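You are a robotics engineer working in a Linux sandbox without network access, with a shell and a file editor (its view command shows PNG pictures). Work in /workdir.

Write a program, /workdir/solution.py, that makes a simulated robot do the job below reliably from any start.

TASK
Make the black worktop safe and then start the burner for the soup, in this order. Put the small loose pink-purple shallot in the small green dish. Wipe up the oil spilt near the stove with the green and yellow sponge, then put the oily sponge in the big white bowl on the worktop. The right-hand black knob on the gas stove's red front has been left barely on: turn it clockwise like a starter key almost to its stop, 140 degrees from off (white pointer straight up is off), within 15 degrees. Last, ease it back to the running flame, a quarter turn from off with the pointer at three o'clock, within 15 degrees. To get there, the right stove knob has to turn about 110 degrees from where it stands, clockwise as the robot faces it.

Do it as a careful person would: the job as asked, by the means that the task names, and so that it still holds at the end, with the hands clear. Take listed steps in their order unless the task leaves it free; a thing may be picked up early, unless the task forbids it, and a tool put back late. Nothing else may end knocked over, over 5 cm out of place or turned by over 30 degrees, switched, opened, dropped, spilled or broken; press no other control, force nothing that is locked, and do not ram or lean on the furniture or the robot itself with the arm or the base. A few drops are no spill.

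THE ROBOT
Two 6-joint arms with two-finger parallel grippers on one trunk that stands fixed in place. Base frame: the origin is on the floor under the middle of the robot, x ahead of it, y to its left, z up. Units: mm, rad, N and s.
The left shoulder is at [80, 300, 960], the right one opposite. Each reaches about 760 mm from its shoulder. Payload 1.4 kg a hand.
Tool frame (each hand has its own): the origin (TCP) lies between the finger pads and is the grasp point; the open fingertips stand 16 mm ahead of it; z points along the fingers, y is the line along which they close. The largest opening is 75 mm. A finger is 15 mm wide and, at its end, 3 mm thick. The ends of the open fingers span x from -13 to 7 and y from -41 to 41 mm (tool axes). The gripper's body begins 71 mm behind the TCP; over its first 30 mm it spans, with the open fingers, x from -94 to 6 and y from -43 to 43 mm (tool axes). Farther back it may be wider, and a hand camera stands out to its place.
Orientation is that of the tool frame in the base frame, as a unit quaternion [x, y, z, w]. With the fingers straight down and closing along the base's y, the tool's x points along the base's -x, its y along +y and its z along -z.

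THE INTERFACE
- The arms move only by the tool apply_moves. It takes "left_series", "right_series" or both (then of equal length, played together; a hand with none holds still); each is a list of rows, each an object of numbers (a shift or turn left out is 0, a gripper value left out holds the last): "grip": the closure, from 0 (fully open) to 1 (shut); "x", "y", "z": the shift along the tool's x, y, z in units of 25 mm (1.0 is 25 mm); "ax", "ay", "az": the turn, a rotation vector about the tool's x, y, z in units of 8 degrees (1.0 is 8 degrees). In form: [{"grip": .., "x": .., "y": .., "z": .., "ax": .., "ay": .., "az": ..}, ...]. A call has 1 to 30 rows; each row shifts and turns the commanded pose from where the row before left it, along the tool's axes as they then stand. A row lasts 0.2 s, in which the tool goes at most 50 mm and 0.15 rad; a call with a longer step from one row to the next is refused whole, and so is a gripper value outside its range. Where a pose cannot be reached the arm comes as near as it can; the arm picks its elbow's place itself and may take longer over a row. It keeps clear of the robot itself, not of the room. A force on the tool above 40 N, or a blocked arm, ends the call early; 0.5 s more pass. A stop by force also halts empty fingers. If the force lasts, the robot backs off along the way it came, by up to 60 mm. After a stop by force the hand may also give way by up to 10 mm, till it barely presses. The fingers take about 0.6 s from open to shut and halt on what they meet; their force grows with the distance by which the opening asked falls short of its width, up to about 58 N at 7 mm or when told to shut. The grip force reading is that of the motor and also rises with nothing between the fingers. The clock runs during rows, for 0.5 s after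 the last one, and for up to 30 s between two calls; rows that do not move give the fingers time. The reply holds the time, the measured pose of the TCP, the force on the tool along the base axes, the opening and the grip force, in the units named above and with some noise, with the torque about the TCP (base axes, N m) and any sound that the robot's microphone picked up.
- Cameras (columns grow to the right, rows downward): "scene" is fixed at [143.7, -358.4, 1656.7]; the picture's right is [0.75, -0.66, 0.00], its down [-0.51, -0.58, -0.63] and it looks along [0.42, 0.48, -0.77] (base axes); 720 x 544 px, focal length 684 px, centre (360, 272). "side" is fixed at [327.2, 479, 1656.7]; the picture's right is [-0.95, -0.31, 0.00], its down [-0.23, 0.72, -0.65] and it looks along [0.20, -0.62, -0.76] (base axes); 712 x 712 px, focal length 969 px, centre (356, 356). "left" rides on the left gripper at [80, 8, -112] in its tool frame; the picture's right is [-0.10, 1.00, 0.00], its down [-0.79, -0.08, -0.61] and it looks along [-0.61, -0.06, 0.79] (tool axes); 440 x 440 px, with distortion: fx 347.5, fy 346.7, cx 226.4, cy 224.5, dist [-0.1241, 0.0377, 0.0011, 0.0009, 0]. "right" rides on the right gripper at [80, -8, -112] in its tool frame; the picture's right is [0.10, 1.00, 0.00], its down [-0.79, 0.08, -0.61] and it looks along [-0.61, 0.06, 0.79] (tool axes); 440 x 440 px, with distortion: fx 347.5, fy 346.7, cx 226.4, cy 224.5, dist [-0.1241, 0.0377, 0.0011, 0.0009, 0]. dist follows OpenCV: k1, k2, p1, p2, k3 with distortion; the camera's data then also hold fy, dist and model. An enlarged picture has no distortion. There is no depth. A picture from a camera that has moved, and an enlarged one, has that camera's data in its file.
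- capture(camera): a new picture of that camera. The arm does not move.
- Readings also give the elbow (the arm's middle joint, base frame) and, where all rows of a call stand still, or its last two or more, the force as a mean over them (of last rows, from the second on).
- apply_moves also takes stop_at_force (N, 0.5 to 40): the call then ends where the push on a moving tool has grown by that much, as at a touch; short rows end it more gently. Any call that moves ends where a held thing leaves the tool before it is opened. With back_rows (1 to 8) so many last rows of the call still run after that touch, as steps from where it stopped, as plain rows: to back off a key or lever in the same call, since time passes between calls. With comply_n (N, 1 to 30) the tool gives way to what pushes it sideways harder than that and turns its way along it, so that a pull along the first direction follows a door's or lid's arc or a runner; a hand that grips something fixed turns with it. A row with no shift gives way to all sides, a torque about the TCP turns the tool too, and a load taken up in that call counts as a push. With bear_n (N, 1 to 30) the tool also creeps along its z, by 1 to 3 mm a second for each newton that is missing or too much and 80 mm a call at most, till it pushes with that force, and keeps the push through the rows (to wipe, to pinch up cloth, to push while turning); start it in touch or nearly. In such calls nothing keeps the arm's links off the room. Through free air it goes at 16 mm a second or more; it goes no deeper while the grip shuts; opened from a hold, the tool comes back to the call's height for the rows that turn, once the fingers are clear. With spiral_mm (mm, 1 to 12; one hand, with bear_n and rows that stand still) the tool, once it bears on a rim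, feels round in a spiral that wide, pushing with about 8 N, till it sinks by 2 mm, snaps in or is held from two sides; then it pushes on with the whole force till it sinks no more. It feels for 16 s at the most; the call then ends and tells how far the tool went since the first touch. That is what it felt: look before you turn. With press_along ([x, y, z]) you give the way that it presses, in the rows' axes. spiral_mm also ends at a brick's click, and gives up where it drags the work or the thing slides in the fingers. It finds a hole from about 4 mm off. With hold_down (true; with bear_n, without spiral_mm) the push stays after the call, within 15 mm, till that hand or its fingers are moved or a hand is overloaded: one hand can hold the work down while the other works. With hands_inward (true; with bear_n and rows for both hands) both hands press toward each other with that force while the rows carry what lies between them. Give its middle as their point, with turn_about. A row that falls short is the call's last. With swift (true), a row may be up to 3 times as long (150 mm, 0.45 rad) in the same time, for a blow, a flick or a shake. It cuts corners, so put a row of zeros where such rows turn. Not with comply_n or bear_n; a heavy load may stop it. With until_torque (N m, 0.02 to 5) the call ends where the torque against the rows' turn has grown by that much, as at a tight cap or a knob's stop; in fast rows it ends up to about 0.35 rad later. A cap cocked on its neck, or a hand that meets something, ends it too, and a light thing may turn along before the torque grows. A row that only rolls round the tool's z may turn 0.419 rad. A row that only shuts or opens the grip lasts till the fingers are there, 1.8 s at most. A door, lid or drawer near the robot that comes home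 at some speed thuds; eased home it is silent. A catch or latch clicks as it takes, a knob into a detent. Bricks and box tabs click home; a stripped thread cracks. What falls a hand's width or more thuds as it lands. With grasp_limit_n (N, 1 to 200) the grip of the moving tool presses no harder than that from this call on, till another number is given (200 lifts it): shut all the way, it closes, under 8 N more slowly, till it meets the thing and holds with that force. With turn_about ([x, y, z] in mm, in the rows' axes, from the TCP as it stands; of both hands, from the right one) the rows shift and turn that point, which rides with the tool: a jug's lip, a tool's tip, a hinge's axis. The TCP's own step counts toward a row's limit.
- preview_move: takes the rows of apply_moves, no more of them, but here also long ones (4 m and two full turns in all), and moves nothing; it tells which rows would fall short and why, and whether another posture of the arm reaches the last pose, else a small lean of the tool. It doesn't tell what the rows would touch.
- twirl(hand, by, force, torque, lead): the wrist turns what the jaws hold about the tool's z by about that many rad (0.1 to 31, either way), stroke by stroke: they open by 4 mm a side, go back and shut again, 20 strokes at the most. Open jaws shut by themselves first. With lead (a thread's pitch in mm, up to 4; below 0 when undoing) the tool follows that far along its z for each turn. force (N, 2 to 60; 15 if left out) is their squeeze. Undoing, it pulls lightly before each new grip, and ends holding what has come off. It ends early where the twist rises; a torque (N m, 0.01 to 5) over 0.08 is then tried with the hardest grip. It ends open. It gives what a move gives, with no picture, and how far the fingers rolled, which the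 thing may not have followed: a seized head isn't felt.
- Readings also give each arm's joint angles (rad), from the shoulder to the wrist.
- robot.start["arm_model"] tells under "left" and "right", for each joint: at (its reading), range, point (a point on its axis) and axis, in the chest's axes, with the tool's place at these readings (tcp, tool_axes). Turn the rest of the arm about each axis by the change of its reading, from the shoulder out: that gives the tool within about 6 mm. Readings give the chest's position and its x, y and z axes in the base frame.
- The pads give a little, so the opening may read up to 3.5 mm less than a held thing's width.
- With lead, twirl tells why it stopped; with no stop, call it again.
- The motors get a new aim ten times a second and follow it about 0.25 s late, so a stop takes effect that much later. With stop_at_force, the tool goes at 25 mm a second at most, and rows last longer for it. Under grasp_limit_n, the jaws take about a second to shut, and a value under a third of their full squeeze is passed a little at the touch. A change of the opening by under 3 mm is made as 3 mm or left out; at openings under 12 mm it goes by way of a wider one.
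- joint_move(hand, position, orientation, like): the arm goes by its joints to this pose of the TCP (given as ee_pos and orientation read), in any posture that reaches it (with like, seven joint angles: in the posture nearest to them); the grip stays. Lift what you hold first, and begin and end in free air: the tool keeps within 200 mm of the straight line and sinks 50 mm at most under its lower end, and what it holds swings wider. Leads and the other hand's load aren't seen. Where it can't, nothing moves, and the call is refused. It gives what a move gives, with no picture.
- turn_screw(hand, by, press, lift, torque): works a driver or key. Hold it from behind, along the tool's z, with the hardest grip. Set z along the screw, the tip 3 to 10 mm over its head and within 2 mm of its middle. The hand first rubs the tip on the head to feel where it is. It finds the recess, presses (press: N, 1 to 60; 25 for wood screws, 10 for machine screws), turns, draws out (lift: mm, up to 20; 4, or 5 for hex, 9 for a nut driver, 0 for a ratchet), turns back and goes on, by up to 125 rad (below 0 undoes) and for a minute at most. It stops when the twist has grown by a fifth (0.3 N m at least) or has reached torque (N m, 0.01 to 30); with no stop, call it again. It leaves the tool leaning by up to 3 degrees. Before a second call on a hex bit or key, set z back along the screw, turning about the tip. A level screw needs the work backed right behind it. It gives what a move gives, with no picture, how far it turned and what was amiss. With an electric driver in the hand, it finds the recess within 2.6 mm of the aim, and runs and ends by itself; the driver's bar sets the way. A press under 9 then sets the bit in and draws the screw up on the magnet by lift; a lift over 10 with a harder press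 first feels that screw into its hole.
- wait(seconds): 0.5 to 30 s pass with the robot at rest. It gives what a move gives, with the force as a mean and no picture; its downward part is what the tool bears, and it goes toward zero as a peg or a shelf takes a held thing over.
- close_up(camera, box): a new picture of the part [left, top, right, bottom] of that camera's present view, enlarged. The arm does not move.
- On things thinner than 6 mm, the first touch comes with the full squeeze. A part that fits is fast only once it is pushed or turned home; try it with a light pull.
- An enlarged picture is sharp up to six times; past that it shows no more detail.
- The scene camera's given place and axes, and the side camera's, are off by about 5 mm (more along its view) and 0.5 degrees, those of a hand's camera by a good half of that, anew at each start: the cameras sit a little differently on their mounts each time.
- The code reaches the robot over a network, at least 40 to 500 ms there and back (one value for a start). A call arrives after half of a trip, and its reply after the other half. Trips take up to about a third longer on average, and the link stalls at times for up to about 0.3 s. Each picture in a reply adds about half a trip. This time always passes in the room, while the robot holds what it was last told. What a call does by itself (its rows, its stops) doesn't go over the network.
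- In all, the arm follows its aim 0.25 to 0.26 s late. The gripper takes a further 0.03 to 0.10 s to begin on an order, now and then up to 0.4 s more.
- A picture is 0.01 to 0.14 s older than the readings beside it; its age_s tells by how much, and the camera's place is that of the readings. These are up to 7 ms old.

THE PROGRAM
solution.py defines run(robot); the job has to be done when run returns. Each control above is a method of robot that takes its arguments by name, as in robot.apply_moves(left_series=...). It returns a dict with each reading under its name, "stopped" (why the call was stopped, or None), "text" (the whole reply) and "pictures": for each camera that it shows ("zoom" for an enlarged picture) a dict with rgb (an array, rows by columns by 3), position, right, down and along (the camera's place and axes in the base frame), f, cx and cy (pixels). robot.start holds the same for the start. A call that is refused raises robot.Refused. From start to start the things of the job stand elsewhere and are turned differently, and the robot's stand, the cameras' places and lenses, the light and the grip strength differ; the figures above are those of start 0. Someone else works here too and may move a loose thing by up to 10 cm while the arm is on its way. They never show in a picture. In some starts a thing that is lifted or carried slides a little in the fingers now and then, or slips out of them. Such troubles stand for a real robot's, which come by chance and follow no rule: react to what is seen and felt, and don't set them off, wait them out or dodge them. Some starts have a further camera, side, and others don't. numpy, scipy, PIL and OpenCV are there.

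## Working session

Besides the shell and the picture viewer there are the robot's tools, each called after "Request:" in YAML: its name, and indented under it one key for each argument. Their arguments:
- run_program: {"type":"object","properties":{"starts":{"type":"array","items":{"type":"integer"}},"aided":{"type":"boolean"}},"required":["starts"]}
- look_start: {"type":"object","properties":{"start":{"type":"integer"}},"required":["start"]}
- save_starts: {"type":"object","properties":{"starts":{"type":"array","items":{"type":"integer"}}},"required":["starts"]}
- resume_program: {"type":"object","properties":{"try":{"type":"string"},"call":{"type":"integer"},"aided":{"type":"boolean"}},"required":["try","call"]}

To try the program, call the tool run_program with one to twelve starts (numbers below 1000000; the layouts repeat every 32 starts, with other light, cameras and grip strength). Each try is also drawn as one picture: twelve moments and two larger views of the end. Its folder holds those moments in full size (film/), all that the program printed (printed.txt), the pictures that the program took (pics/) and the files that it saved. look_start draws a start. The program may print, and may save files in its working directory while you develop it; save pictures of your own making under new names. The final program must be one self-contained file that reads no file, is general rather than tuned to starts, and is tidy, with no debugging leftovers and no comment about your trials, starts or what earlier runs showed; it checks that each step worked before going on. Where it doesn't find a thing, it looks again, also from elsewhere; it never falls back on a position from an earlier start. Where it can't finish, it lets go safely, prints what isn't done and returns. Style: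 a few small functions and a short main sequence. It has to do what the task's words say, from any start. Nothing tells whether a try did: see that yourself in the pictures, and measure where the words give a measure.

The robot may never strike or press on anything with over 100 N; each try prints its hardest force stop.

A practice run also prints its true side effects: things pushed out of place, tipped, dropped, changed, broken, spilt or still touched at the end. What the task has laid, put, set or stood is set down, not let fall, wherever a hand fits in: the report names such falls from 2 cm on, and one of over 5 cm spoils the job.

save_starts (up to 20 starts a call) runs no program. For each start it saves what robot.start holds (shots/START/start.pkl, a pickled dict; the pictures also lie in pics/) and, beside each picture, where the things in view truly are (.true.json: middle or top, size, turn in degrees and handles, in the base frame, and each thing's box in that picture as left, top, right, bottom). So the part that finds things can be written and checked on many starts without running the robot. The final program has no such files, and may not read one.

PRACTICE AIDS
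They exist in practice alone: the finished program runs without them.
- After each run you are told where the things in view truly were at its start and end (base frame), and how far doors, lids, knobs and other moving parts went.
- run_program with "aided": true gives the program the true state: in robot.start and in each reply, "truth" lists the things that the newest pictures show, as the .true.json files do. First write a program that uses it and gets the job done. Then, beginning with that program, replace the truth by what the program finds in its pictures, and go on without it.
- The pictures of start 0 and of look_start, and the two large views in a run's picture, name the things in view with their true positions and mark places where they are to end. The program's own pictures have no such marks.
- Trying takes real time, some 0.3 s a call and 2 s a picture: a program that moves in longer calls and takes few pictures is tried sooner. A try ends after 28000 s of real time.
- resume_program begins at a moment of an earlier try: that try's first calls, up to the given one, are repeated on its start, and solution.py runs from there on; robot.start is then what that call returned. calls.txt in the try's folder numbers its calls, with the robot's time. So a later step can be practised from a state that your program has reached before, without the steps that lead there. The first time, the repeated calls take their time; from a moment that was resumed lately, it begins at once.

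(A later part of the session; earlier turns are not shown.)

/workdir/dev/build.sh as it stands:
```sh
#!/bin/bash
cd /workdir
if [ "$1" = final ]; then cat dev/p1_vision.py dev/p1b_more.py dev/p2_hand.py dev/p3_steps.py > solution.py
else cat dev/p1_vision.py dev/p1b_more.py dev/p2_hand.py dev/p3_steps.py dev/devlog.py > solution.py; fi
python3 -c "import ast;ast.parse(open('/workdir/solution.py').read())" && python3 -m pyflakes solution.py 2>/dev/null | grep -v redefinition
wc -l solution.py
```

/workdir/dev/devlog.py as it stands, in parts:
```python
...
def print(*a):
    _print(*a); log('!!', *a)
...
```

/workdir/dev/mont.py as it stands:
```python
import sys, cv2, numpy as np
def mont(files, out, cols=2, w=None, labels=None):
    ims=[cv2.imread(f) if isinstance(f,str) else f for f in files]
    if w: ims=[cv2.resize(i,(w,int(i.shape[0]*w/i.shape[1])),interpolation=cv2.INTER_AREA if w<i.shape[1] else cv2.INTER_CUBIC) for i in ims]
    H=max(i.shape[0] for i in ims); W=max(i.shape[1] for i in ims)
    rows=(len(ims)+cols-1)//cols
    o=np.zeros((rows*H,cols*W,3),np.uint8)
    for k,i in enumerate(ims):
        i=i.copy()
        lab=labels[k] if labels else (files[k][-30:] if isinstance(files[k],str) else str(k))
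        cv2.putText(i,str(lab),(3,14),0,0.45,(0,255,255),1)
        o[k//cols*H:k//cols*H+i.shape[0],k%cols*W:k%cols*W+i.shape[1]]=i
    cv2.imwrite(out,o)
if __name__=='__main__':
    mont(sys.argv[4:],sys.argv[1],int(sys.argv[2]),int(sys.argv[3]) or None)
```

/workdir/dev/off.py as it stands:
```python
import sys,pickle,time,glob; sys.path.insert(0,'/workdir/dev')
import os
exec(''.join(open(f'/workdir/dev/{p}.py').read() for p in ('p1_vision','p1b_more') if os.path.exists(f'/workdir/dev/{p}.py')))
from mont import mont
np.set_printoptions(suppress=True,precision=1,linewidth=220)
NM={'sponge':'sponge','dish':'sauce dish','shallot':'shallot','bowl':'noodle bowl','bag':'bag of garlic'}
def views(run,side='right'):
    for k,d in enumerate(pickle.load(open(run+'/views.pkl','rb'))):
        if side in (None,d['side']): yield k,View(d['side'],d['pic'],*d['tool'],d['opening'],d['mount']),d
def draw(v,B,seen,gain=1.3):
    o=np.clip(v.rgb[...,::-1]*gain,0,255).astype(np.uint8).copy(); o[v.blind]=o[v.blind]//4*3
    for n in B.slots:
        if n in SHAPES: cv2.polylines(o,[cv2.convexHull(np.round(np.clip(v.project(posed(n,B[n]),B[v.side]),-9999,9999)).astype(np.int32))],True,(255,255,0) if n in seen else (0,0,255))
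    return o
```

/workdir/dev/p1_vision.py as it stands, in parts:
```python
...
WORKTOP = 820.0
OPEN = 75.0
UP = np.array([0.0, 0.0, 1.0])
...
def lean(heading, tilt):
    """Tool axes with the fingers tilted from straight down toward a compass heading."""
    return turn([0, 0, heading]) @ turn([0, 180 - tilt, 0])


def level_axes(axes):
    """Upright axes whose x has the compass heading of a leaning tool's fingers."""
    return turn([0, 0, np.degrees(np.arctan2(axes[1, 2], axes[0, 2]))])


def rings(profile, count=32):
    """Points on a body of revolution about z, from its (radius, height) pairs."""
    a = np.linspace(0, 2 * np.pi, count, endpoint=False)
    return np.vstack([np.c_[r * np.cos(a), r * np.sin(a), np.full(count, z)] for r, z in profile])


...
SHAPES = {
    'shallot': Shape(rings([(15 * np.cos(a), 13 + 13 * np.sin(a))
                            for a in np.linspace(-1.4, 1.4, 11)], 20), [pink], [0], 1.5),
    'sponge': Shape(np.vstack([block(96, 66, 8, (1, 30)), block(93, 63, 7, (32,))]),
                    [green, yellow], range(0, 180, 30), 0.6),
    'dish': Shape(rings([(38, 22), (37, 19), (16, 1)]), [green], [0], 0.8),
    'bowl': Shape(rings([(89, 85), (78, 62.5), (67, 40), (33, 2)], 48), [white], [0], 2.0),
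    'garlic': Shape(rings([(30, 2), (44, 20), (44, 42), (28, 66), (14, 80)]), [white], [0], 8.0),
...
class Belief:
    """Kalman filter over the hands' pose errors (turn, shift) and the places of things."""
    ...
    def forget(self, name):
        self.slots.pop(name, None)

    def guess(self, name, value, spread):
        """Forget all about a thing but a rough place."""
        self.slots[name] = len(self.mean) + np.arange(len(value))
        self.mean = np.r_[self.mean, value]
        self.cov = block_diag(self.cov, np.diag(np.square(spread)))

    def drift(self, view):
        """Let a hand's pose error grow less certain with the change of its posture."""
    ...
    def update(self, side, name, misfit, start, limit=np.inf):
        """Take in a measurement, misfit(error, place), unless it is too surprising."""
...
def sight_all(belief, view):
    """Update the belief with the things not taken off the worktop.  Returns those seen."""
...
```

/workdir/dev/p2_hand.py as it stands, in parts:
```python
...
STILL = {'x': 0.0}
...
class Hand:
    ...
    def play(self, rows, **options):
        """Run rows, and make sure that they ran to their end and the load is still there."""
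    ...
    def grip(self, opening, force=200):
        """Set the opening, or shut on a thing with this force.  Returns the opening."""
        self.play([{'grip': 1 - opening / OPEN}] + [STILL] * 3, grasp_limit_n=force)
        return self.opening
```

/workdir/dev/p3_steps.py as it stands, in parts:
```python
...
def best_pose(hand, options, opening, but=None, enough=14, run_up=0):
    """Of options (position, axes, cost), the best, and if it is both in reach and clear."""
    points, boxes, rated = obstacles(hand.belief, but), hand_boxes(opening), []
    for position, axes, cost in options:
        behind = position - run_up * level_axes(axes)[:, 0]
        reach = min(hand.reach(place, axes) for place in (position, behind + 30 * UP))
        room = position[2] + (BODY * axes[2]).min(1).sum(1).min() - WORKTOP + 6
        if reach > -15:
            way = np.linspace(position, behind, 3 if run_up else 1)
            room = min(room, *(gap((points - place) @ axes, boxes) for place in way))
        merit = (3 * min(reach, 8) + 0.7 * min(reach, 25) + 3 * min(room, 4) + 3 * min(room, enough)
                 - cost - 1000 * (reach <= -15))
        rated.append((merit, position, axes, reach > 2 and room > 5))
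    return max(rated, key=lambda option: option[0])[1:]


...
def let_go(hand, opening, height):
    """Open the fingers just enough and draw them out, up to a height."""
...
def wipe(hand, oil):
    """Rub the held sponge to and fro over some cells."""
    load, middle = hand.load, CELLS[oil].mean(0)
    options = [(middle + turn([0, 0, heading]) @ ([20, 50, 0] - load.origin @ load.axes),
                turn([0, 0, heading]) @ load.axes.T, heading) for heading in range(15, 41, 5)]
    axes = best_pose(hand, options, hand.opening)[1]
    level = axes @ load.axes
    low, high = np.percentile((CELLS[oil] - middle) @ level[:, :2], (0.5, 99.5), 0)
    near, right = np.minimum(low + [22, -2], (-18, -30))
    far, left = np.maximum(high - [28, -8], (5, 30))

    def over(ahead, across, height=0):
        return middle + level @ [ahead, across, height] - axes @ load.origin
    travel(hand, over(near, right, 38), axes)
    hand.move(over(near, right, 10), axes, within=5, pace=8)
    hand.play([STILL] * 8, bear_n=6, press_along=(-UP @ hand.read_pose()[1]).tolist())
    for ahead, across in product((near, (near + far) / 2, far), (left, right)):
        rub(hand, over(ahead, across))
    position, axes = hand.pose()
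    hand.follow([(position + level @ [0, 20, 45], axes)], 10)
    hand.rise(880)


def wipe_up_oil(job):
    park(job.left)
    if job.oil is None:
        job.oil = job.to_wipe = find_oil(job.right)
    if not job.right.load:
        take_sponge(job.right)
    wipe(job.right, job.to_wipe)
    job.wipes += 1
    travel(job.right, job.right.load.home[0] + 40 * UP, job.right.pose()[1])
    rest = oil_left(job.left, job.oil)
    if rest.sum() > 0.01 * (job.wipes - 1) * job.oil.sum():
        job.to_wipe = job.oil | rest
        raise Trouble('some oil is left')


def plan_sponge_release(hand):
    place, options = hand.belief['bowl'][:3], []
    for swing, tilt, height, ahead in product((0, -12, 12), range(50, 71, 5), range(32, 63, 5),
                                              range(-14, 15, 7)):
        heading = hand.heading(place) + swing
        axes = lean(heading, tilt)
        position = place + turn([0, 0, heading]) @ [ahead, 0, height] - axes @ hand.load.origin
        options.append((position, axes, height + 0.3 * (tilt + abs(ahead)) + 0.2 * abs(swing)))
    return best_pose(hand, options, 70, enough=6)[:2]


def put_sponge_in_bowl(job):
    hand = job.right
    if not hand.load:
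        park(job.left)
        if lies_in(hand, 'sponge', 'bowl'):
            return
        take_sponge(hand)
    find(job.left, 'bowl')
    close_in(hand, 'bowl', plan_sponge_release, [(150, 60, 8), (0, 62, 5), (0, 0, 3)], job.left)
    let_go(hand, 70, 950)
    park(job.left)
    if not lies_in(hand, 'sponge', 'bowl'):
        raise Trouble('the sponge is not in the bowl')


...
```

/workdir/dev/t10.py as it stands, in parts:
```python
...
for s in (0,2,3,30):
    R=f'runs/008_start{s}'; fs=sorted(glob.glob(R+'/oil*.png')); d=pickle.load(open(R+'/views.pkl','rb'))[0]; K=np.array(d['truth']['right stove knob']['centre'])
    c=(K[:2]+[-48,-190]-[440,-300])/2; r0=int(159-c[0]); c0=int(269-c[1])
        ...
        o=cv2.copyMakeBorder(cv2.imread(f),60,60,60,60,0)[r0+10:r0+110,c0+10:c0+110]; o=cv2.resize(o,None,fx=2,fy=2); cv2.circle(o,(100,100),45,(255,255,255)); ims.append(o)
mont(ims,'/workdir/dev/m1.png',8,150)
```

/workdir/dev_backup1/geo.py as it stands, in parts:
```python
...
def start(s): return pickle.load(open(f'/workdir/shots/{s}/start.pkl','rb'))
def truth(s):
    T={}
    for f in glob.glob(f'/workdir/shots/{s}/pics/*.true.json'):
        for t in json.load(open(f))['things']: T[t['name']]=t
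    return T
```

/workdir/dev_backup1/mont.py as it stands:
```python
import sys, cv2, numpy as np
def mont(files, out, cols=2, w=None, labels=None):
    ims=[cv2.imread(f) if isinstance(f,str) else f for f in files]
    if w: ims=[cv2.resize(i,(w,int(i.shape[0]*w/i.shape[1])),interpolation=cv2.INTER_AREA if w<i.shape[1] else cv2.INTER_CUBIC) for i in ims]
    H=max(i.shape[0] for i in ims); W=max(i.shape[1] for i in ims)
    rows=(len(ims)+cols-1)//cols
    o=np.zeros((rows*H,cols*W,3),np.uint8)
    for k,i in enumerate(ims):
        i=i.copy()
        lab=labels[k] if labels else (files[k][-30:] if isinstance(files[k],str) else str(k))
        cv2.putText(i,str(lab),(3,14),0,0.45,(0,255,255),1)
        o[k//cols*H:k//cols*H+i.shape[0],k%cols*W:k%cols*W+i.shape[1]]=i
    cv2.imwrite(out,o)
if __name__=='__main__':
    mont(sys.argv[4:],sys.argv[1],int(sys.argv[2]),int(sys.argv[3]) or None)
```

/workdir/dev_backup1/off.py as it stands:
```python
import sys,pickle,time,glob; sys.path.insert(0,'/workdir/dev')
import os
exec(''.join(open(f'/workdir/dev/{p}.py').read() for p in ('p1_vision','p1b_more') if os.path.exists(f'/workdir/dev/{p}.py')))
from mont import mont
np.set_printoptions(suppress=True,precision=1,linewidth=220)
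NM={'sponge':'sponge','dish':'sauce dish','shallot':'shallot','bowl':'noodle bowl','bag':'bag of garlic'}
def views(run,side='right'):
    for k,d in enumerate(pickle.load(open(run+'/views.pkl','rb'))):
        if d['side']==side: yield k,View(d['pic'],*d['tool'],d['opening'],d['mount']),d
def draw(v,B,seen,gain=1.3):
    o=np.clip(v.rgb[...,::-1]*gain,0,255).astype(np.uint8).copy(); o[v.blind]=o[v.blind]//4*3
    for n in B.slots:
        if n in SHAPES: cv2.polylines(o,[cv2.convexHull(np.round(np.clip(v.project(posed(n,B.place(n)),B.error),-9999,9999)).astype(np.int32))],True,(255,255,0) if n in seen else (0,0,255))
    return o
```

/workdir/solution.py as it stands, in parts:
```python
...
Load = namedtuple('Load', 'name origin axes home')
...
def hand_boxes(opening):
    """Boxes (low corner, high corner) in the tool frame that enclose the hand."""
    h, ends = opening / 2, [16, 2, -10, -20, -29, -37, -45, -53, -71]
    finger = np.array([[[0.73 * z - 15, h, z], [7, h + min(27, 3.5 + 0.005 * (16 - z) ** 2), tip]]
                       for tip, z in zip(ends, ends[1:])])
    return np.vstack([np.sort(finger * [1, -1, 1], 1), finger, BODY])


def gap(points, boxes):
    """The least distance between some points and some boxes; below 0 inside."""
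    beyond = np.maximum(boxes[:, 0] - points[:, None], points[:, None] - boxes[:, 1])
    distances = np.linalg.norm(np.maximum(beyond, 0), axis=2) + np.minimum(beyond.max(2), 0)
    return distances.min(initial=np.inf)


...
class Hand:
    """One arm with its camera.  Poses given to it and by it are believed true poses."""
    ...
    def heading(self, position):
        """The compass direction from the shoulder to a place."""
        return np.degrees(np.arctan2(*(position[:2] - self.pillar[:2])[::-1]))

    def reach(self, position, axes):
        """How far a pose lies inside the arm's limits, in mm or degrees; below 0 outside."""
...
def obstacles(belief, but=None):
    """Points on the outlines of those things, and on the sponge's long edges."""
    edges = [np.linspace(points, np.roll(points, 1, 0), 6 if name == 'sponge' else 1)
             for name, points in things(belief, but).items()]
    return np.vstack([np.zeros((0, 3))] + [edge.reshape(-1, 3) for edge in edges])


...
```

```bash
cd /workdir && cat > dev/t14.py <<'E'
exec(open('/workdir/dev/off.py').read())
NM['garlic']=NM.pop('bag')
for grow,dz in ((0,0),(1.5,0),(1.5,1.5),(2.5,1)):
    SHAPES['bowl']=SHAPES['bowl']._replace(points=rings([(89+grow,85+dz),(78+grow,62.5),(67+grow,40),(33+grow,2-dz)],48))
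    out=[]
    for run in sys.argv[1:]:
        B=Belief(); n=0
        for k,v,d in views('runs/'+run,None):
            if 'taken' not in d or k>24: continue
            B.taken=set(d['taken']); v.blind=np.unpackbits(d['blind']).reshape(440,440)>0
            for t in B.taken: B.forget(t)
            B.drift(v); n+='bowl' in sight_all(B,v)
        out.append(f"{n} "+' '.join(str((B[m][:2]-d['truth'][NM[m]]['centre'][:2]).round().astype(int)) for m in ('bowl','dish') if m in B))
    print(grow,dz,' | '.join(out))
E
python3 dev/t14.py 009_start0 009_start2 009_start30 010_start2 010_start30; python3 -c "
import sys; sys.path.insert(0,'dev'); import geo; print(geo.truth(0)['noodle bowl'])"
```

```text
0 0 6 [-7  3] [1 3] | 5 [-7 -3] [-2 -1] | 14 [-5  2] [2 3] | 5 [-7 -4] [-2 -2] | 12 [-6  3] [2 3]
1.5 0 6 [-3  3] [2 3] | 5 [-3 -3] [-1 -2] | 14 [0 3] [4 3] | 5 [-3 -4] [-2 -2] | 12 [-1  3] [4 3]
1.5 1.5 6 [-1  4] [2 3] | 5 [ 0 -3] [ 0 -2] | 14 [2 3] [4 2] | 5 [-1 -3] [-1 -2] | 12 [1 3] [4 2]
2.5 1 6 [1 4] [2 2] | 5 [ 1 -2] [ 0 -2] | 14 [5 3] [5 2] | 5 [ 1 -3] [-1 -3] | 12 [4 4] [5 2]
{'name': 'noodle bowl', 'centre': [720.0, -50.0, 862.0], 'size': [179.0, 170.0, 85.0], 'yaw': -90.0, 'tilt': 0, 'foot_top_z': [820.0, 905.0], 'box': [-6, 380, 13, 424]}
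```

```bash
cd /workdir && python3 - <<'E'
p='dev/p1_vision.py'; s=open(p).read()
s=s.replace("rings([(89, 85), (78, 62.5), (67, 40), (33, 2)], 48)","rings([(90.5, 86.5), (79.5, 62.5), (68.5, 40), (34.5, 0.5)], 48)")
open(p,'w').write(s)
E
dev/build.sh final; cat > dev/t15.py <<'E'
import sys,runpy,numpy as np
sys.path.insert(0,'/workdir/dev'); import geo
G=runpy.run_path('/workdir/solution.py'); globals().update({k:v for k,v in G.items() if not k.startswith('__')})
class R: pass
r=R(); r.start=geo.start(0); b=Belief(); h=Hand(r,'right',b)
A0=lean(0,50); origin=np.array([24,0,-23.])@A0
for P in ([720,-100],[720,-50],[720,0],[770,-100],[770,-50],[770,0]):
    place=np.r_[P,820.]; b.guess('bowl',np.r_[place,0],(1,1,1,1)); pts=obstacles(b)
    print(P)
    for height in (30,35,40,45,50,55):
        best=[]
        for swing,tilt,ahead in product((0,-12,12),range(45,71,5),range(-14,15,7)):
            A=lean(h.heading(place)+swing,tilt); p=place+level_axes(A)@[ahead,0,height]-A@origin
            re=min(h.reach(p,A),h.reach(p+30*UP,A))
            if re>10: best.append((round(gap((pts-p)@A,hand_boxes(70))),round(re),swing,tilt,ahead,round((p+A@(origin+np.array([0,0,16.])@A0))[2]-859)))
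        print('   ',height,sorted(best)[::-1][:2])
E
python3 dev/t15.py; python3 -c "
import sys; sys.path.insert(0,'dev'); import geo,collections; print(collections.Counter(tuple(geo.truth(i)['noodle bowl']['centre'][:2]) for i in range(32)))"
```

```text
1138 solution.py
[720, -100]
    30 [(-2, 72, -12, 65, -14, 6), (-2, 35, 12, 55, -14, 7)]
    35 [(0, 11, 0, 55, 14, 12), (-2, 33, -12, 55, -14, 12)]
    40 [(3, 10, 0, 55, 14, 17), (1, 13, 12, 55, 7, 17)]
    45 [(4, 11, -12, 55, 7, 22), (3, 16, 0, 55, 7, 22)]
    50 [(7, 10, -12, 55, 7, 27), (6, 14, 0, 55, 7, 27)]
    55 [(10, 13, 0, 55, 7, 32), (9, 20, 0, 55, 0, 32)]
[720, -50]
    30 [(-2, 56, 12, 65, -14, 6), (-3, 66, -12, 70, -14, 6)]
    35 [(-2, 18, 12, 55, -14, 12), (-3, 66, -12, 70, -14, 11)]
    40 [(-2, 30, -12, 60, -7, 17), (-3, 67, 0, 70, -7, 16)]
    45 [(0, 14, 0, 55, -7, 22), (0, 13, 0, 60, 14, 22)]
    50 [(4, 12, 0, 60, 14, 27), (1, 14, 12, 60, 7, 27)]
    55 [(7, 11, 0, 60, 14, 32), (6, 11, 0, 55, -7, 32)]
[720, 0]
    30 [(-2, 37, -12, 65, -14, 6), (-3, 59, 0, 70, -14, 6)]
    35 [(-3, 58, 0, 70, -14, 11), (-3, 52, 12, 70, -14, 11)]
    40 [(-2, 11, 12, 60, -7, 17), (-3, 50, 0, 70, -7, 16)]
    45 [(-2, 28, -12, 65, -7, 21), (-2, 16, 12, 60, -14, 22)]
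    50 [(-2, 19, 0, 65, 7, 26), (-2, 15, -12, 60, -14, 27)]
    55 [(1, 11, 0, 65, 14, 31), (0, 19, 0, 60, -14, 32)]
[770, -100]
    30 [(-1, 25, -12, 65, -14, 6), (-2, 25, 12, 65, -14, 6)]
    35 [(-2, 45, 0, 70, -14, 11), (-3, 38, 0, 70, -7, 11)]
    40 [(-2, 32, -12, 70, -7, 16), (-2, 22, 0, 65, -7, 16)]
    45 [(-1, 16, -12, 65, -7, 21), (-2, 38, -12, 70, -14, 21)]
    50 [(-2, 29, 0, 70, 0, 26), (-2, 21, -12, 65, -14, 26)]
    55 [(-1, 12, 0, 65, 0, 31), (-2, 42, 0, 70, -14, 31)]
[770, -50]
    30 [(-2, 25, -12, 70, -14, 6), (-2, 19, -12, 70, -7, 6)]
    35 [(-2, 25, -12, 70, -14, 11), (-3, 25, 12, 70, -14, 11)]
    40 [(-2, 23, 0, 70, -7, 16), (-3, 24, -12, 70, -14, 16)]
    45 [(-2, 29, 0, 70, -14, 21), (-3, 23, 12, 70, -14, 21)]
    50 [(-2, 16, -12, 70, -7, 26), (-2, 12, 0, 65, -14, 26)]
    55 [(-1, 22, -12, 70, -14, 31), (-2, 22, 12, 70, -14, 31)]
[770, 0]
    30 [(-3, 13, 0, 70, -14, 6)]
    35 [(-2, 12, 0, 70, -14, 11)]
    40 [(-3, 12, 0, 70, -14, 16)]
    45 [(-4, 11, 0, 70, -14, 21)]
    50 [(-3, 10, 0, 70, -14, 26)]
    55 []
Counter({(720.0, -50.0): 11, (720.0, -100.0): 5, (720.0, 0.0): 3, (770.0, -100.0): 2, (770.0, -50.0): 2, (735.0, -22.0): 1, (715.0, -34.0): 1, (716.0, -75.0): 1, (757.0, -19.0): 1, (746.0, -26.0): 1, (740.0, 23.0): 1, (759.0, -75.0): 1, (713.0, -74.0): 1, (752.0, -25.0): 1})
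```

```bash
cd /workdir && python3 - <<'E'
p='dev/p3_steps.py'; s=open(p).read()
s=s.replace('''        merit = (3 * min(reach, 8) + 0.7 * min(reach, 25) + 3 * min(room, 4) + 3 * min(room, enough)
                 - cost - 1000 * (reach <= -15))''','''        merit = (3 * min(reach, 8) + 0.7 * min(reach, 25) + 3 * min(room, enough)
                 - cost - 60 * (room < 0) - 1000 * (reach <= -15))''')
old=s[s.index("    for swing, tilt, height, ahead in product((0, -12, 12)"):s.index("def put_sponge_in_bowl")]
new='''    for swing, tilt, height, ahead in product((0, -12, 12), range(50, 71, 4), range(35, 64, 4),
                                              range(-21, 15, 7)):
        axes = lean(hand.heading(place) + swing, tilt)
        position = place + level_axes(axes) @ [ahead, 0, height] - axes @ hand.load.origin
        options.append((position, axes, 2 * height + 0.3 * (tilt + abs(ahead)) + 0.2 * abs(swing)))
    return best_pose(hand, options, 68, enough=4)[:2]


'''
s=s.replace(old,new).replace("let_go(hand, 70, 950)","let_go(hand, 68, 950)")
open(p,'w').write(s)
E
dev/build.sh final; cat > dev/t15.py <<'E'
import sys,runpy,time,numpy as np
sys.path.insert(0,'/workdir/dev'); import geo
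G=runpy.run_path('/workdir/solution.py'); globals().update({k:v for k,v in G.items() if not k.startswith('__')})
class R: pass
r=R(); r.start=geo.start(0); b=Belief(); h=Hand(r,'right',b)
A0=lean(0,50); origin=np.array([24,0,-23.])@A0; h.load=Load('sponge',origin,A0.T,None)
for P in ([720,-100],[720,-50],[720,0],[770,-100],[770,-50],[757,-19],[740,23],[770,0],[810,-50]):
    place=np.r_[P,820.]; b.guess('bowl',np.r_[place,0],(1,1,1,1)); pts=obstacles(b); t=time.time()
    p,A=plan_sponge_release(h); c=p+A@(origin+np.array([0,0,16.])@A0)
    print(P,'tilt %.0f reach %.0f gap %.1f fall %.0f off'%(np.degrees(np.arccos(-A[2,2])),h.reach(p,A),gap((pts-p)@A,hand_boxes(68)),c[2]-859),(c-place)[:2].round(),'%.1fs'%(time.time()-t))
E
python3 dev/t15.py
```

```text
1137 solution.py
[720, -100] tilt 54 reach 20 gap 0.9 fall 16 off [6. 2.] 0.4s
[720, -50] tilt 58 reach 24 gap 2.2 fall 28 off [-2. -1.] 0.3s
[720, 0] tilt 62 reach 19 gap 1.4 fall 32 off [-3. -1.] 0.3s
[770, -100] tilt 66 reach 19 gap 2.6 fall 39 off [-4. -1.] 0.3s
[770, -50] tilt 66 reach 11 gap 1.2 fall 39 off [-11.  -4.] 0.2s
[757, -19] tilt 66 reach 13 gap 1.0 fall 39 off [-11.  -4.] 0.2s
[740, 23] tilt 66 reach 11 gap 1.2 fall 39 off [-10.  -5.] 0.2s
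[770, 0] tilt 70 reach 22 gap -1.7 fall 11 off [-24. -10.] 0.2s
[810, -50] tilt 70 reach 3 gap -3.8 fall 11 off [-25.  -8.] 0.1s
```

```bash
cd /workdir && python3 - <<'E'
p='dev/p3_steps.py'; s=open(p).read()
s=s.replace('''        merit = (3 * min(reach, 8) + 0.7 * min(reach, 25) + 3 * min(room, enough)
                 - cost - 60 * (room < 0) - 1000 * (reach <= -15))''','''        merit = 3 * min(reach, 8) + 0.7 * min(reach, 25) - 1000 * (reach <= -15)
        merit += 3 * min(room, enough) - cost if room > 0 else position[2] - WORKTOP - 400''')
s=s.replace("range(50, 71, 4), range(35, 64, 4),","range(50, 71, 3), range(35, 66, 3),")
open(p,'w').write(s)
E
dev/build.sh final; python3 dev/t15.py; dev/build.sh; for s in 0 3 30; do (python3 dev/mock.py $s 2>&1 | tail -2) ; done
```

```text
1137 solution.py
[720, -100] tilt 53 reach 16 gap 0.4 fall 12 off [6. 2.] 0.6s
[720, -50] tilt 56 reach 17 gap 1.6 fall 24 off [-2. -1.] 0.5s
[720, 0] tilt 62 reach 20 gap 0.2 fall 30 off [-3. -1.] 0.5s
[770, -100] tilt 65 reach 16 gap 3.0 fall 38 off [-4. -1.] 0.4s
[770, -50] tilt 65 reach 22 gap 0.9 fall 41 off [-24.  -8.] 0.3s
[757, -19] tilt 68 reach 19 gap 1.6 fall 41 off [-11.  -4.] 0.3s
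[740, 23] tilt 65 reach 21 gap 0.9 fall 41 off [-23. -11.] 0.3s
[770, 0] tilt 68 reach -0 gap 1.7 fall 41 off [-11.  -5.] 0.2s
[810, -50] tilt 68 reach -6 gap -1.9 fall 41 off [-25.  -8.] 0.2s
1230 solution.py
  mock: drop sponge fall 15
0 calls 69 pics 33 t 117 cpu 6 oil 0 knob 137 90
  mock: drop sponge fall 38
3 calls 66 pics 33 t 113 cpu 6 oil 0 knob 139 89
  mock: drop sponge fall 12
30 calls 76 pics 36 t 129 cpu 7 oil 0 knob 139 90
```

Request:
run_program:
  starts: [0,2,3,30]
  aided: true

```text
start 0: the program ran to its end; ended at 232 s after 130 calls; force stops 0; side effects: none; picture: runs/011_start0/film.png
truly, at the start (base frame, mm): shallot middle [527.0, -100.0, 833.0], turned -33.0 degrees; sauce dish middle [645.0, -208.0, 831.0], turned -10.0 degrees; sponge middle [535.0, -196.0, 836.0]; noodle bowl middle [720.0, -50.0, 862.0], turned -90.0 degrees; right stove knob middle [603.0, 190.0, 892.0], turned to 30.0 degrees (shut 0.0, open 150.0); pot holder cloth middle [545.0, 265.0, 821.0], its own corners [[501.0, 367.0, 821.0], [492.0, 167.0, 821.0], [591.0, 163.0, 822.0], [600.0, 362.0, 821.0]], 100% lying open; bag of garlic middle [553.0, -380.0, 860.0], turned -90.0 degrees; lotus seed jar middle [610.0, -462.0, 885.0], turned -71.0 degrees; hand cream tube middle [560.0, -530.0, 935.0], turned -80.0 degrees; stove rag middle [546.0, 537.0, 821.0], its own corners [[479.0, 627.0, 821.0], [514.0, 431.0, 821.0], [612.0, 447.0, 822.0], [577.0, 644.0, 821.0]], 100% lying open; rice sack middle [290.0, -410.0, 597.0], turned -90.0 degrees; fermented tofu jar middle [637.0, -536.0, 870.0], turned -90.0 degrees; candied fruit tin middle [730.0, -380.0, 895.0], turned -80.0 degrees; bag of bags middle [449.0, -441.0, 601.0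], turned -90.0 degrees; lime soda can middle [550.0, -630.0, 885.0], turned -75.0 degrees; bag of rice crackers middle [731.0, -380.0, 1020.0], turned -80.0 degrees
truly, at the end (base frame, mm): shallot middle [651.0, -203.0, 838.0], turned -62.0 degrees; sauce dish middle [645.0, -208.0, 831.0], turned -10.0 degrees; sponge middle [722.0, -49.0, 860.0]; noodle bowl middle [719.0, -50.0, 862.0], turned -89.0 degrees; right stove knob middle [603.0, 190.0, 892.0], turned to 94.1 degrees (shut 0.0, open 150.0); pot holder cloth middle [545.0, 265.0, 821.0], its own corners [[501.0, 367.0, 821.0], [492.0, 167.0, 821.0], [591.0, 163.0, 822.0], [600.0, 362.0, 821.0]], 100% lying open; bag of garlic middle [553.0, -380.0, 860.0], turned -90.0 degrees; lotus seed jar middle [610.0, -462.0, 885.0], turned -71.0 degrees; hand cream tube middle [560.0, -530.0, 935.0], turned -80.0 degrees; bag of rice crackers middle [731.0, -380.0, 1020.0], turned -80.0 degrees; stove rag middle [546.0, 537.0, 821.0], its own corners [[479.0, 627.0, 821.0], [514.0, 431.0, 821.0], [612.0, 447.0, 822.0], [577.0, 644.0, 821.0]], 100% lying open; candied fruit tin middle [730.0, -380.0, 895.0], turned -80.0 degrees; spatula middle [765.0, -190.0, 968.0], turned -90.0 degrees; spatula middle [775.0, -190.0, 975.0], turned -90.0 degrees; fermented tofu jar middle [637.0, -536.0, 870.0], turned -90.0 degrees; spatula middle [785.0, -190.0, 982.0], turned -90.0 degrees
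truly, parts that move: right stove knob turns from 0 (shut) to 150 (open) degrees: 30 at the start, 30 to 138.5 on the way, 94.1 at the end

start 2: the program ran to its end; ended at 215 s after 134 calls; force stops 0; side effects: sponge was let fall 2 cm into its place; picture: runs/011_start2/film.png
truly, at the start (base frame, mm): shallot middle [609.0, -147.0, 833.0], turned 100.0 degrees; sauce dish middle [730.0, -250.0, 831.0], turned -90.0 degrees; sponge middle [585.0, -239.0, 836.0]; noodle bowl middle [770.0, -100.0, 862.0], turned -90.0 degrees; right stove knob middle [653.0, 140.0, 892.0], turned to 30.0 degrees (shut 0.0, open 150.0); pot holder cloth middle [595.0, 215.0, 821.0], its own corners [[551.0, 317.0, 821.0], [542.0, 117.0, 821.0], [641.0, 113.0, 822.0], [650.0, 312.0, 821.0]], 100% lying open; bag of garlic middle [603.0, -430.0, 860.0], turned -90.0 degrees; stove rag middle [596.0, 487.0, 821.0], its own corners [[529.0, 577.0, 821.0], [564.0, 381.0, 821.0], [662.0, 397.0, 822.0], [627.0, 594.0, 821.0]], 100% lying open; rice sack middle [340.0, -460.0, 597.0], turned -90.0 degrees; tan hand towel middle [286.0, 593.0, 800.0], its own corners [[159.0, 619.0, 714.0], [356.0, 487.0, 713.0], [443.0, 623.0, 824.0], [244.0, 750.0, 823.0]], 64% lying open; lotus seed jar middle [660.0, -512.0, 885.0], turned -71.0 degrees; hand cream tube middle [610.0, -580.0, 935.0], turned -80.0 degrees; bag of bags middle [499.0, -491.0, 601.0], turned -90.0 degrees; left stove knob middle [653.0, 610.0, 892.0], turned to 0.0 degrees (shut 0.0, open 150.0); candied fruit tin middle [780.0, -430.0, 895.0], turned -80.0 degrees; fermented tofu jar middle [687.0, -586.0, 870.0], turned -90.0 degrees
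truly, at the end (base frame, mm): shallot middle [718.0, -253.0, 838.0], turned 102.0 degrees; sauce dish middle [729.0, -250.0, 831.0], turned -89.0 degrees; sponge middle [767.0, -104.0, 860.0]; noodle bowl middle [770.0, -103.0, 862.0], turned -93.0 degrees; right stove knob middle [653.0, 140.0, 892.0], turned to 91.8 degrees (shut 0.0, open 150.0); pot holder cloth middle [595.0, 215.0, 821.0], its own corners [[551.0, 317.0, 821.0], [542.0, 117.0, 821.0], [641.0, 113.0, 822.0], [650.0, 312.0, 821.0]], 100% lying open; bag of garlic middle [603.0, -430.0, 860.0], turned -90.0 degrees; stove rag middle [596.0, 487.0, 821.0], its own corners [[529.0, 577.0, 821.0], [564.0, 381.0, 821.0], [662.0, 397.0, 822.0], [627.0, 594.0, 821.0]], 100% lying open; lotus seed jar middle [660.0, -512.0, 885.0], turned -71.0 degrees; hand cream tube middle [610.0, -580.0, 935.0], turned -80.0 degrees; tan hand towel middle [286.0, 593.0, 800.0], its own corners [[159.0, 619.0, 714.0], [356.0, 487.0, 713.0], [443.0, 623.0, 824.0], [244.0, 750.0, 823.0]], 64% lying open; spatula middle [815.0, -240.0, 968.0], turned -90.0 degrees; bag of rice crackers middle [781.0, -430.0, 1020.0], turned -80.0 degrees; spatula middle [825.0, -240.0, 975.0], turned -90.0 degrees; candied fruit tin middle [780.0, -430.0, 895.0], turned -80.0 degrees; spatula middle [835.0, -240.0, 982.0], turned -90.0 degrees
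truly, parts that move: right stove knob turns from 0 (shut) to 150 (open) degrees: 30 at the start, 30 to 137.8 on the way, 91.8 at the end; left stove knob turns from 0 (shut) to 150 (open) degrees: 0 at the start, 0 to 0 on the way, 0 at the end

start 3: the program ran to its end; ended at 201 s after 127 calls; force stops 0; side effects: sponge was let fall 2 cm into its place; picture: runs/011_start3/film.png
truly, at the start (base frame, mm): shallot middle [557.0, -167.0, 833.0], turned -78.0 degrees; sauce dish middle [730.0, -200.0, 831.0], turned -90.0 degrees; sponge middle [600.0, -251.0, 836.0]; noodle bowl middle [770.0, -50.0, 862.0], turned -90.0 degrees; right stove knob middle [653.0, 190.0, 892.0], turned to 30.0 degrees (shut 0.0, open 150.0); pot holder cloth middle [595.0, 265.0, 821.0], its own corners [[551.0, 367.0, 821.0], [542.0, 167.0, 821.0], [641.0, 163.0, 822.0], [650.0, 362.0, 821.0]], 100% lying open; bag of garlic middle [603.0, -380.0, 860.0], turned -90.0 degrees; rice sack middle [340.0, -410.0, 597.0], turned -90.0 degrees; lotus seed jar middle [660.0, -462.0, 885.0], turned -71.0 degrees; hand cream tube middle [610.0, -530.0, 935.0], turned -80.0 degrees; stove rag middle [596.0, 537.0, 821.0], its own corners [[529.0, 627.0, 821.0], [564.0, 431.0, 821.0], [662.0, 447.0, 822.0], [627.0, 644.0, 821.0]], 100% lying open; bag of bags middle [499.0, -441.0, 601.0], turned -90.0 degrees; tan hand towel middle [286.0, 643.0, 800.0], its own corners [[159.0, 669.0, 714.0], [356.0, 537.0, 713.0], [443.0, 673.0, 824.0], [244.0, 800.0, 823.0]], 64% lying open; fermented tofu jar middle [687.0, -536.0, 870.0], turned -90.0 degrees; lime soda can middle [600.0, -630.0, 885.0], turned -75.0 degrees; candied fruit tin middle [780.0, -380.0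, 895.0], turned -80.0 degrees
truly, at the end (base frame, mm): shallot middle [743.0, -203.0, 839.0], turned -85.0 degrees; sauce dish middle [730.0, -200.0, 831.0], turned -90.0 degrees; sponge middle [770.0, -50.0, 860.0]; noodle bowl middle [770.0, -50.0, 862.0], turned -90.0 degrees; right stove knob middle [653.0, 190.0, 892.0], turned to 94.8 degrees (shut 0.0, open 150.0); pot holder cloth middle [595.0, 265.0, 821.0], its own corners [[551.0, 367.0, 821.0], [542.0, 167.0, 821.0], [641.0, 163.0, 822.0], [650.0, 362.0, 821.0]], 100% lying open; bag of garlic middle [603.0, -380.0, 860.0], turned -90.0 degrees; lotus seed jar middle [660.0, -462.0, 885.0], turned -71.0 degrees; hand cream tube middle [610.0, -530.0, 935.0], turned -80.0 degrees; stove rag middle [596.0, 537.0, 821.0], its own corners [[529.0, 627.0, 821.0], [564.0, 431.0, 821.0], [662.0, 447.0, 822.0], [627.0, 644.0, 821.0]], 100% lying open; bag of rice crackers middle [781.0, -380.0, 1020.0], turned -80.0 degrees; rice sack middle [340.0, -410.0, 597.0], turned -90.0 degrees; candied fruit tin middle [780.0, -380.0, 895.0], turned -80.0 degrees; spatula middle [815.0, -190.0, 968.0], turned -90.0 degrees; fermented tofu jar middle [687.0, -536.0, 870.0], turned -90.0 degrees; spatula middle [825.0, -190.0, 975.0], turned -90.0 degrees
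truly, parts that move: right stove knob turns from 0 (shut) to 150 (open) degrees: 30 at the start, 30 to 134.3 on the way, 94.8 at the end

start 30: the program ran to its end; ended at 222 s after 139 calls; force stops 0; side effects: none; picture: runs/011_start30/film.png
truly, at the start (base frame, mm): shallot middle [593.0, -193.0, 833.0], turned 144.0 degrees; sauce dish middle [680.0, -250.0, 831.0], turned -90.0 degrees; sponge middle [554.0, -297.0, 836.0]; noodle bowl middle [720.0, -100.0, 862.0], turned -90.0 degrees; right stove knob middle [603.0, 140.0, 892.0], turned to 30.0 degrees (shut 0.0, open 150.0); pot holder cloth middle [545.0, 215.0, 821.0], its own corners [[501.0, 317.0, 821.0], [492.0, 117.0, 821.0], [591.0, 113.0, 822.0], [600.0, 312.0, 821.0]], 100% lying open; bag of garlic middle [553.0, -430.0, 860.0], turned -90.0 degrees; stove rag middle [546.0, 487.0, 821.0], its own corners [[479.0, 577.0, 821.0], [514.0, 381.0, 821.0], [612.0, 397.0, 822.0], [577.0, 594.0, 821.0]], 100% lying open; lotus seed jar middle [610.0, -512.0, 885.0], turned -71.0 degrees; hand cream tube middle [560.0, -580.0, 935.0], turned -80.0 degrees; rice sack middle [290.0, -460.0, 597.0], turned -90.0 degrees; tan hand towel middle [236.0, 593.0, 800.0], its own corners [[109.0, 619.0, 714.0], [306.0, 487.0, 713.0], [393.0, 623.0, 824.0], [194.0, 750.0, 823.0]], 64% lying open; candied fruit tin middle [730.0, -430.0, 895.0], turned -80.0 degrees; left stove knob middle [603.0, 610.0, 892.0], turned to 0.0 degrees (shut 0.0, open 150.0); fermented tofu jar middle [637.0, -586.0, 870.0], turned -90.0 degrees; bag of bags middle [449.0, -491.0, 601.0], turned -90.0 degrees
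truly, at the end (base frame, mm): shallot middle [675.0, -256.0, 838.0], turned 132.0 degrees; sauce dish middle [680.0, -250.0, 831.0], turned -90.0 degrees; sponge middle [721.0, -102.0, 860.0]; noodle bowl middle [719.0, -102.0, 862.0], turned -94.0 degrees; right stove knob middle [603.0, 140.0, 892.0], turned to 93.9 degrees (shut 0.0, open 150.0); pot holder cloth middle [545.0, 215.0, 821.0], its own corners [[501.0, 317.0, 821.0], [492.0, 117.0, 821.0], [591.0, 113.0, 822.0], [600.0, 312.0, 821.0]], 100% lying open; bag of garlic middle [553.0, -430.0, 860.0], turned -90.0 degrees; small pot middle [795.0, 150.0, 1025.0], turned -80.0 degrees; small pot lid middle [795.0, 150.0, 1092.0], turned -80.0 degrees; stove rag middle [546.0, 487.0, 821.0], its own corners [[479.0, 577.0, 821.0], [514.0, 381.0, 821.0], [612.0, 397.0, 822.0], [577.0, 594.0, 821.0]], 100% lying open; lotus seed jar middle [610.0, -512.0, 885.0], turned -71.0 degrees; spatula middle [765.0, -240.0, 968.0], turned -90.0 degrees; hand cream tube middle [560.0, -580.0, 935.0], turned -80.0 degrees; spatula middle [775.0, -240.0, 975.0], turned -90.0 degrees; bag of rice crackers middle [731.0, -430.0, 1020.0], turned -80.0 degrees; spatula middle [785.0, -240.0, 982.0], turned -90.0 degrees
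truly, parts that move: right stove knob turns from 0 (shut) to 150 (open) degrees: 30 at the start, 30 to 139.1 on the way, 93.9 at the end; left stove knob turns from 0 (shut) to 150 (open) degrees: 0 at the start, 0 to 0 on the way, 0 at the end
The hands are not clear, as -0.0013333333333331865 is not a number from 0 to 1.
```

View /workdir/runs/011_start3/film.png

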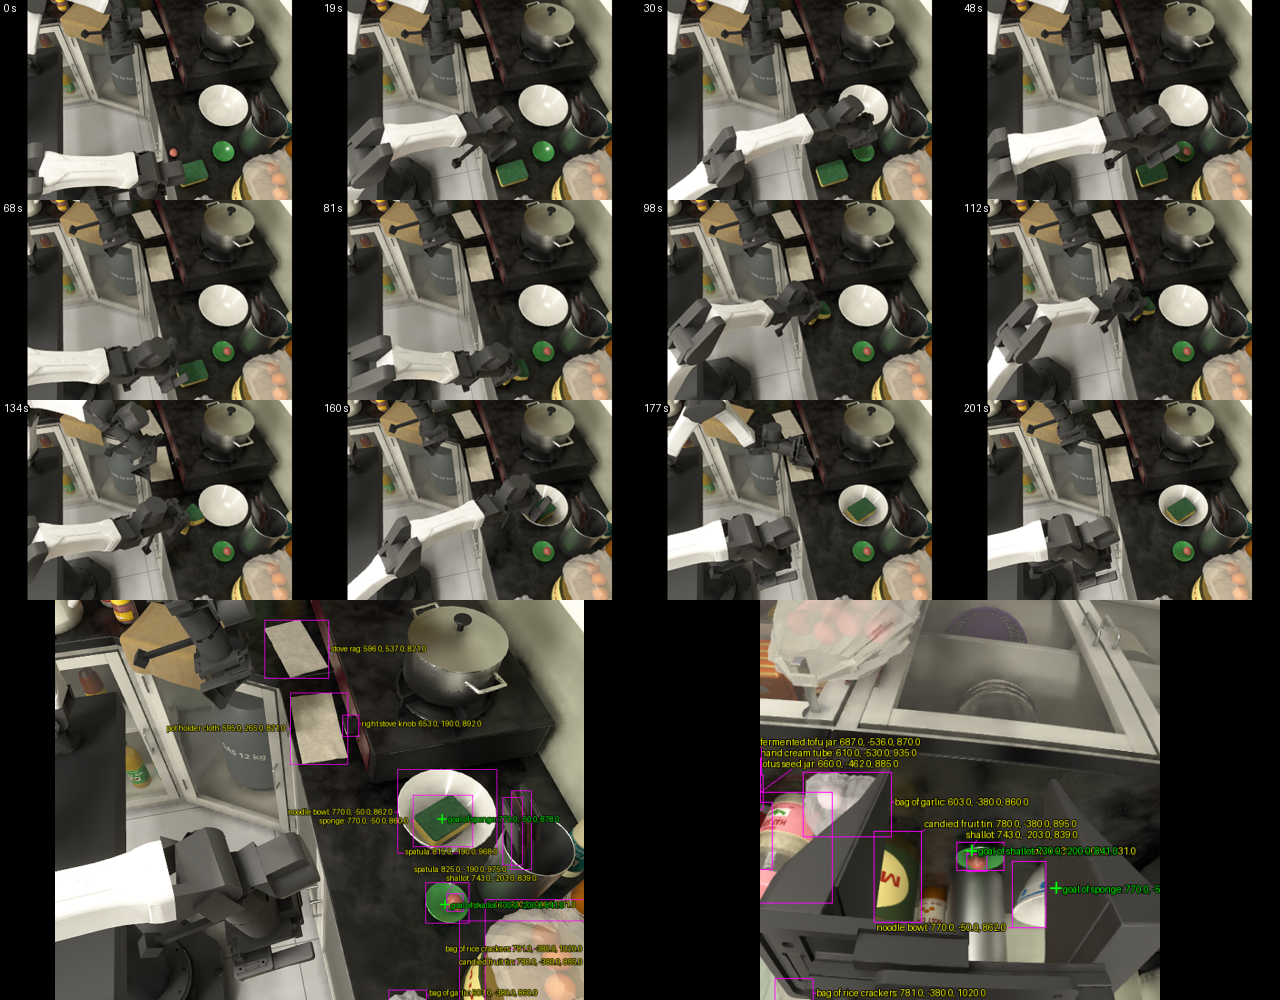

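```bash
cd /workdir && cat > dev/oilm.py <<'E'
"""oil before / after crops for runs: python3 dev/oilm.py 011"""
import sys,glob,cv2,numpy as np,os
cols=[]
for run in sorted(glob.glob(f'/workdir/runs/{sys.argv[1]}_start*')):
    ids=sorted(int(os.path.basename(f)[3:6]) for f in glob.glob(run+'/oil*.png'))
    if len(ids)<5: continue
    ims=[]
    for i in (ids[2],ids[-2],ids[-1]):
        im=cv2.imread(f'{run}/v{i:03d}.jpg')[10:170,120:340].astype(float); im=np.clip((im-np.median(im))*3+110,0,255).astype(np.uint8); ims.append(cv2.resize(im,(198,144),interpolation=cv2.INTER_AREA))
    c=np.vstack(ims); cv2.putText(c,run.split('start')[-1],(3,14),0,.5,(0,255,255)); cols.append(c)
while len(cols)>6 and len(cols)%6: cols.append(cols[0]*0)
cv2.imwrite('/workdir/dev/m1.png',np.vstack([np.hstack(cols[i:i+6]) for i in range(0,len(cols),6)]))
E
rm -f dev/m1.png; python3 dev/oilm.py 011; grep -h "< oil_left\|out of reach" runs/011*/log.txt | cut -c1-60,100-220; awk '/> wipe$/{f=1} f' runs/011_start2/log.txt | awk '/TRUTH/{printf " %s", $0; next} {printf "\n%s", substr($0,1,72)}' | sed 's/{.*}//; s/  */ /g' | head -26
```

```text
< oil_left 0 
  #52 t=79.4 r n=3  p=[555.7, -179.9, 922.7] F=[-5.7, -3.2, right hand out of reach, approached as far as the arm can: row 1 (row 1: joint 4 at its end (1 is at the shoulder); short
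< oil_left 0 
< oil_left 0 
< oil_left 0 

> wipe
 best [607.1 7.3 845.4] head 15 tilt 50 reach 60 gap 76 True
 #67 t=104.6 r n=18 p=[597.8, -108.0, 892.4] F=[-4.7, -1.9, -0.4] T=[0 TRUTH sponge [ 611 -106 873]
 #68 t=106.6 r n=7 p=[601.5, -105.9, 870.6] F=[0.6, 0.1, 2.3] T=[0.0, TRUTH sponge [ 616 -104 852]
 #69 t=108.0 r n=4 p=[598.6, -106.7, 860.9] F=[-2.0, -0.1, 1.3] T=[0.0 TRUTH sponge [ 612 -105 842]
 #70 t=110.2 r n=8 p=[604.2, -105.0, 855.5] F=[-1.5, -1.1 TRUTH sponge [ 617 -103 839]
 #71 t=112.5 r n=9 p=[577.4, -14.2, 856.6] F=[-6.9, -6.5, 4.8] T=[-0.1 TRUTH sponge [594 -19 840]
 #72 t=113.3 r n=1 p=[570.9, -3.7, 857.5] F=[-3.1, -3.9, 4.1] T=[-0.08 TRUTH sponge [589 -8 840]
 #73 t=115.7 r n=9 p=[594.2, -81.0, 855.6] F=[3.1, 3.9, 2.3] T=[0.06, TRUTH sponge [607 -75 839]
 #74 t=116.9 r n=3 p=[598.0, -109.6, 855.9] F=[3.4, 3.3, 2.2] T=[0.1, TRUTH sponge [ 611 -103 840]
 #75 t=119.3 r n=9 p=[587.1, -28.3, 856.0] F=[-7.1, -6.7, 3.7] T=[0.0, TRUTH sponge [604 -33 840]
 #76 t=120.5 r n=3 p=[581.8, -1.5, 856.3] F=[-3.8, -5.4, 3.8] T=[-0.07 TRUTH sponge [599 -7 840]
 #77 t=122.9 r n=9 p=[606.8, -73.0, 854.7] F=[-1.2, 2.8, 3.0] T=[0.07, TRUTH sponge [620 -66 839]
 #78 t=124.1 r n=3 p=[608.5, -107.3, 855.4] F=[4.0, 4.2, 2.0] T=[0.07, TRUTH sponge [ 622 -100 840]
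 #79 t=126.5 r n=9 p=[601.1, -27.5, 854.7] F=[-4.9, -5.3, 3.4] T=[-0.0 TRUTH sponge [618 -33 839]
 #80 t=127.7 r n=3 p=[590.7, 2.5, 856.0] F=[-5.9, -8.1, 4.3] T=[-0.05, TRUTH sponge [609 -3 840]
 #81 t=130.1 r n=9 p=[616.3, -68.3, 854.6] F=[1.3, 4.1, 3.4] T=[0.11, TRUTH sponge [630 -62 839]
 #82 t=131.2 r n=3 p=[621.5, -104.0, 854.6] F=[2.4, 4.2, 2.2] T=[0.08, TRUTH sponge [635 -97 840]
 #83 t=133.2 r n=7 p=[604.7, -105.9, 861.5] F=[0.6, -0.4, -3.3] T=[0.0 TRUTH sponge [ 619 -106 842]
 #84 t=134.6 r n=4 p=[601.6, -106.9, 879.4] F=[-0.2, -0.2, -2.4] T=[0. TRUTH sponge [ 615 -107 859]
 #85 t=137.0 r n=9 p=[580.4, -221.2, 892.3] F=[5.4, 1.8, -1.1] T=[-0.0 TRUTH sponge [ 593 -217 873]
> oil_left
> look_at [621. -40.7 820. ] 300 0
 #86 t=140.8 l n=16 p=[524.9, 22.1, 958.5] F=[-7.5, 5.1, -2.4] T=[0.04
 view 18 l [ 1.2 3.2 3.2 -4.8 5. -5.2] dis[ 732 -253]d[ 3 -3] bow
```

View /workdir/dev/m1.png

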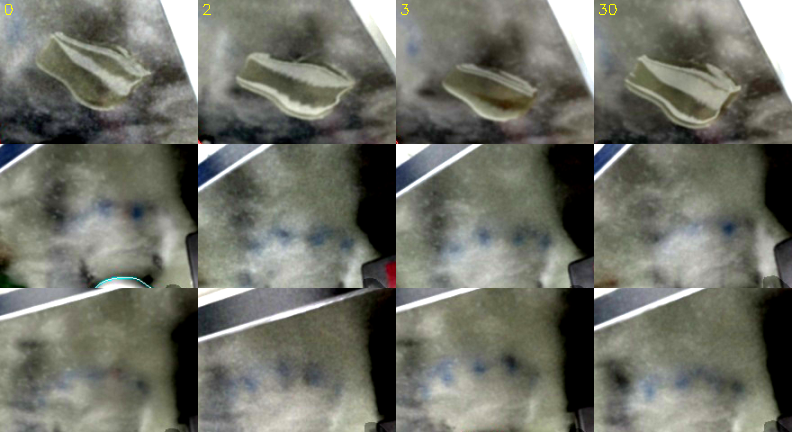

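```bash
cd /workdir && python3 - <<'E'
p='dev/p2_hand.py'; s=open(p).read()
s=s.replace("[{'grip': 1 - opening / OPEN}]","[{'grip': max(0.0, 1 - opening / OPEN)}]")
open(p,'w').write(s)
p='dev/p3_steps.py'; s=open(p).read()
s=s.replace("hand.play([STILL] * 8, bear_n=6","hand.play([STILL] * 11, bear_n=6")
s=s.replace("""    if not job.right.load:
        job.right.grip(max(job.right.opening, 56))
""","""    if not job.right.load and job.right.opening < 50:
        job.right.grip(56)
""")
open(p,'w').write(s)
E
dev/build.sh; python3 dev/mock.py 8,13 | grep calls; cp -r dev dev_backup2 2>/dev/null
```

```text
1230 solution.py
8 calls 68 pics 33 t 120 cpu 5 oil 0 knob 139 89
13 calls 74 pics 36 t 132 cpu 6 oil 0 knob 138 89
```

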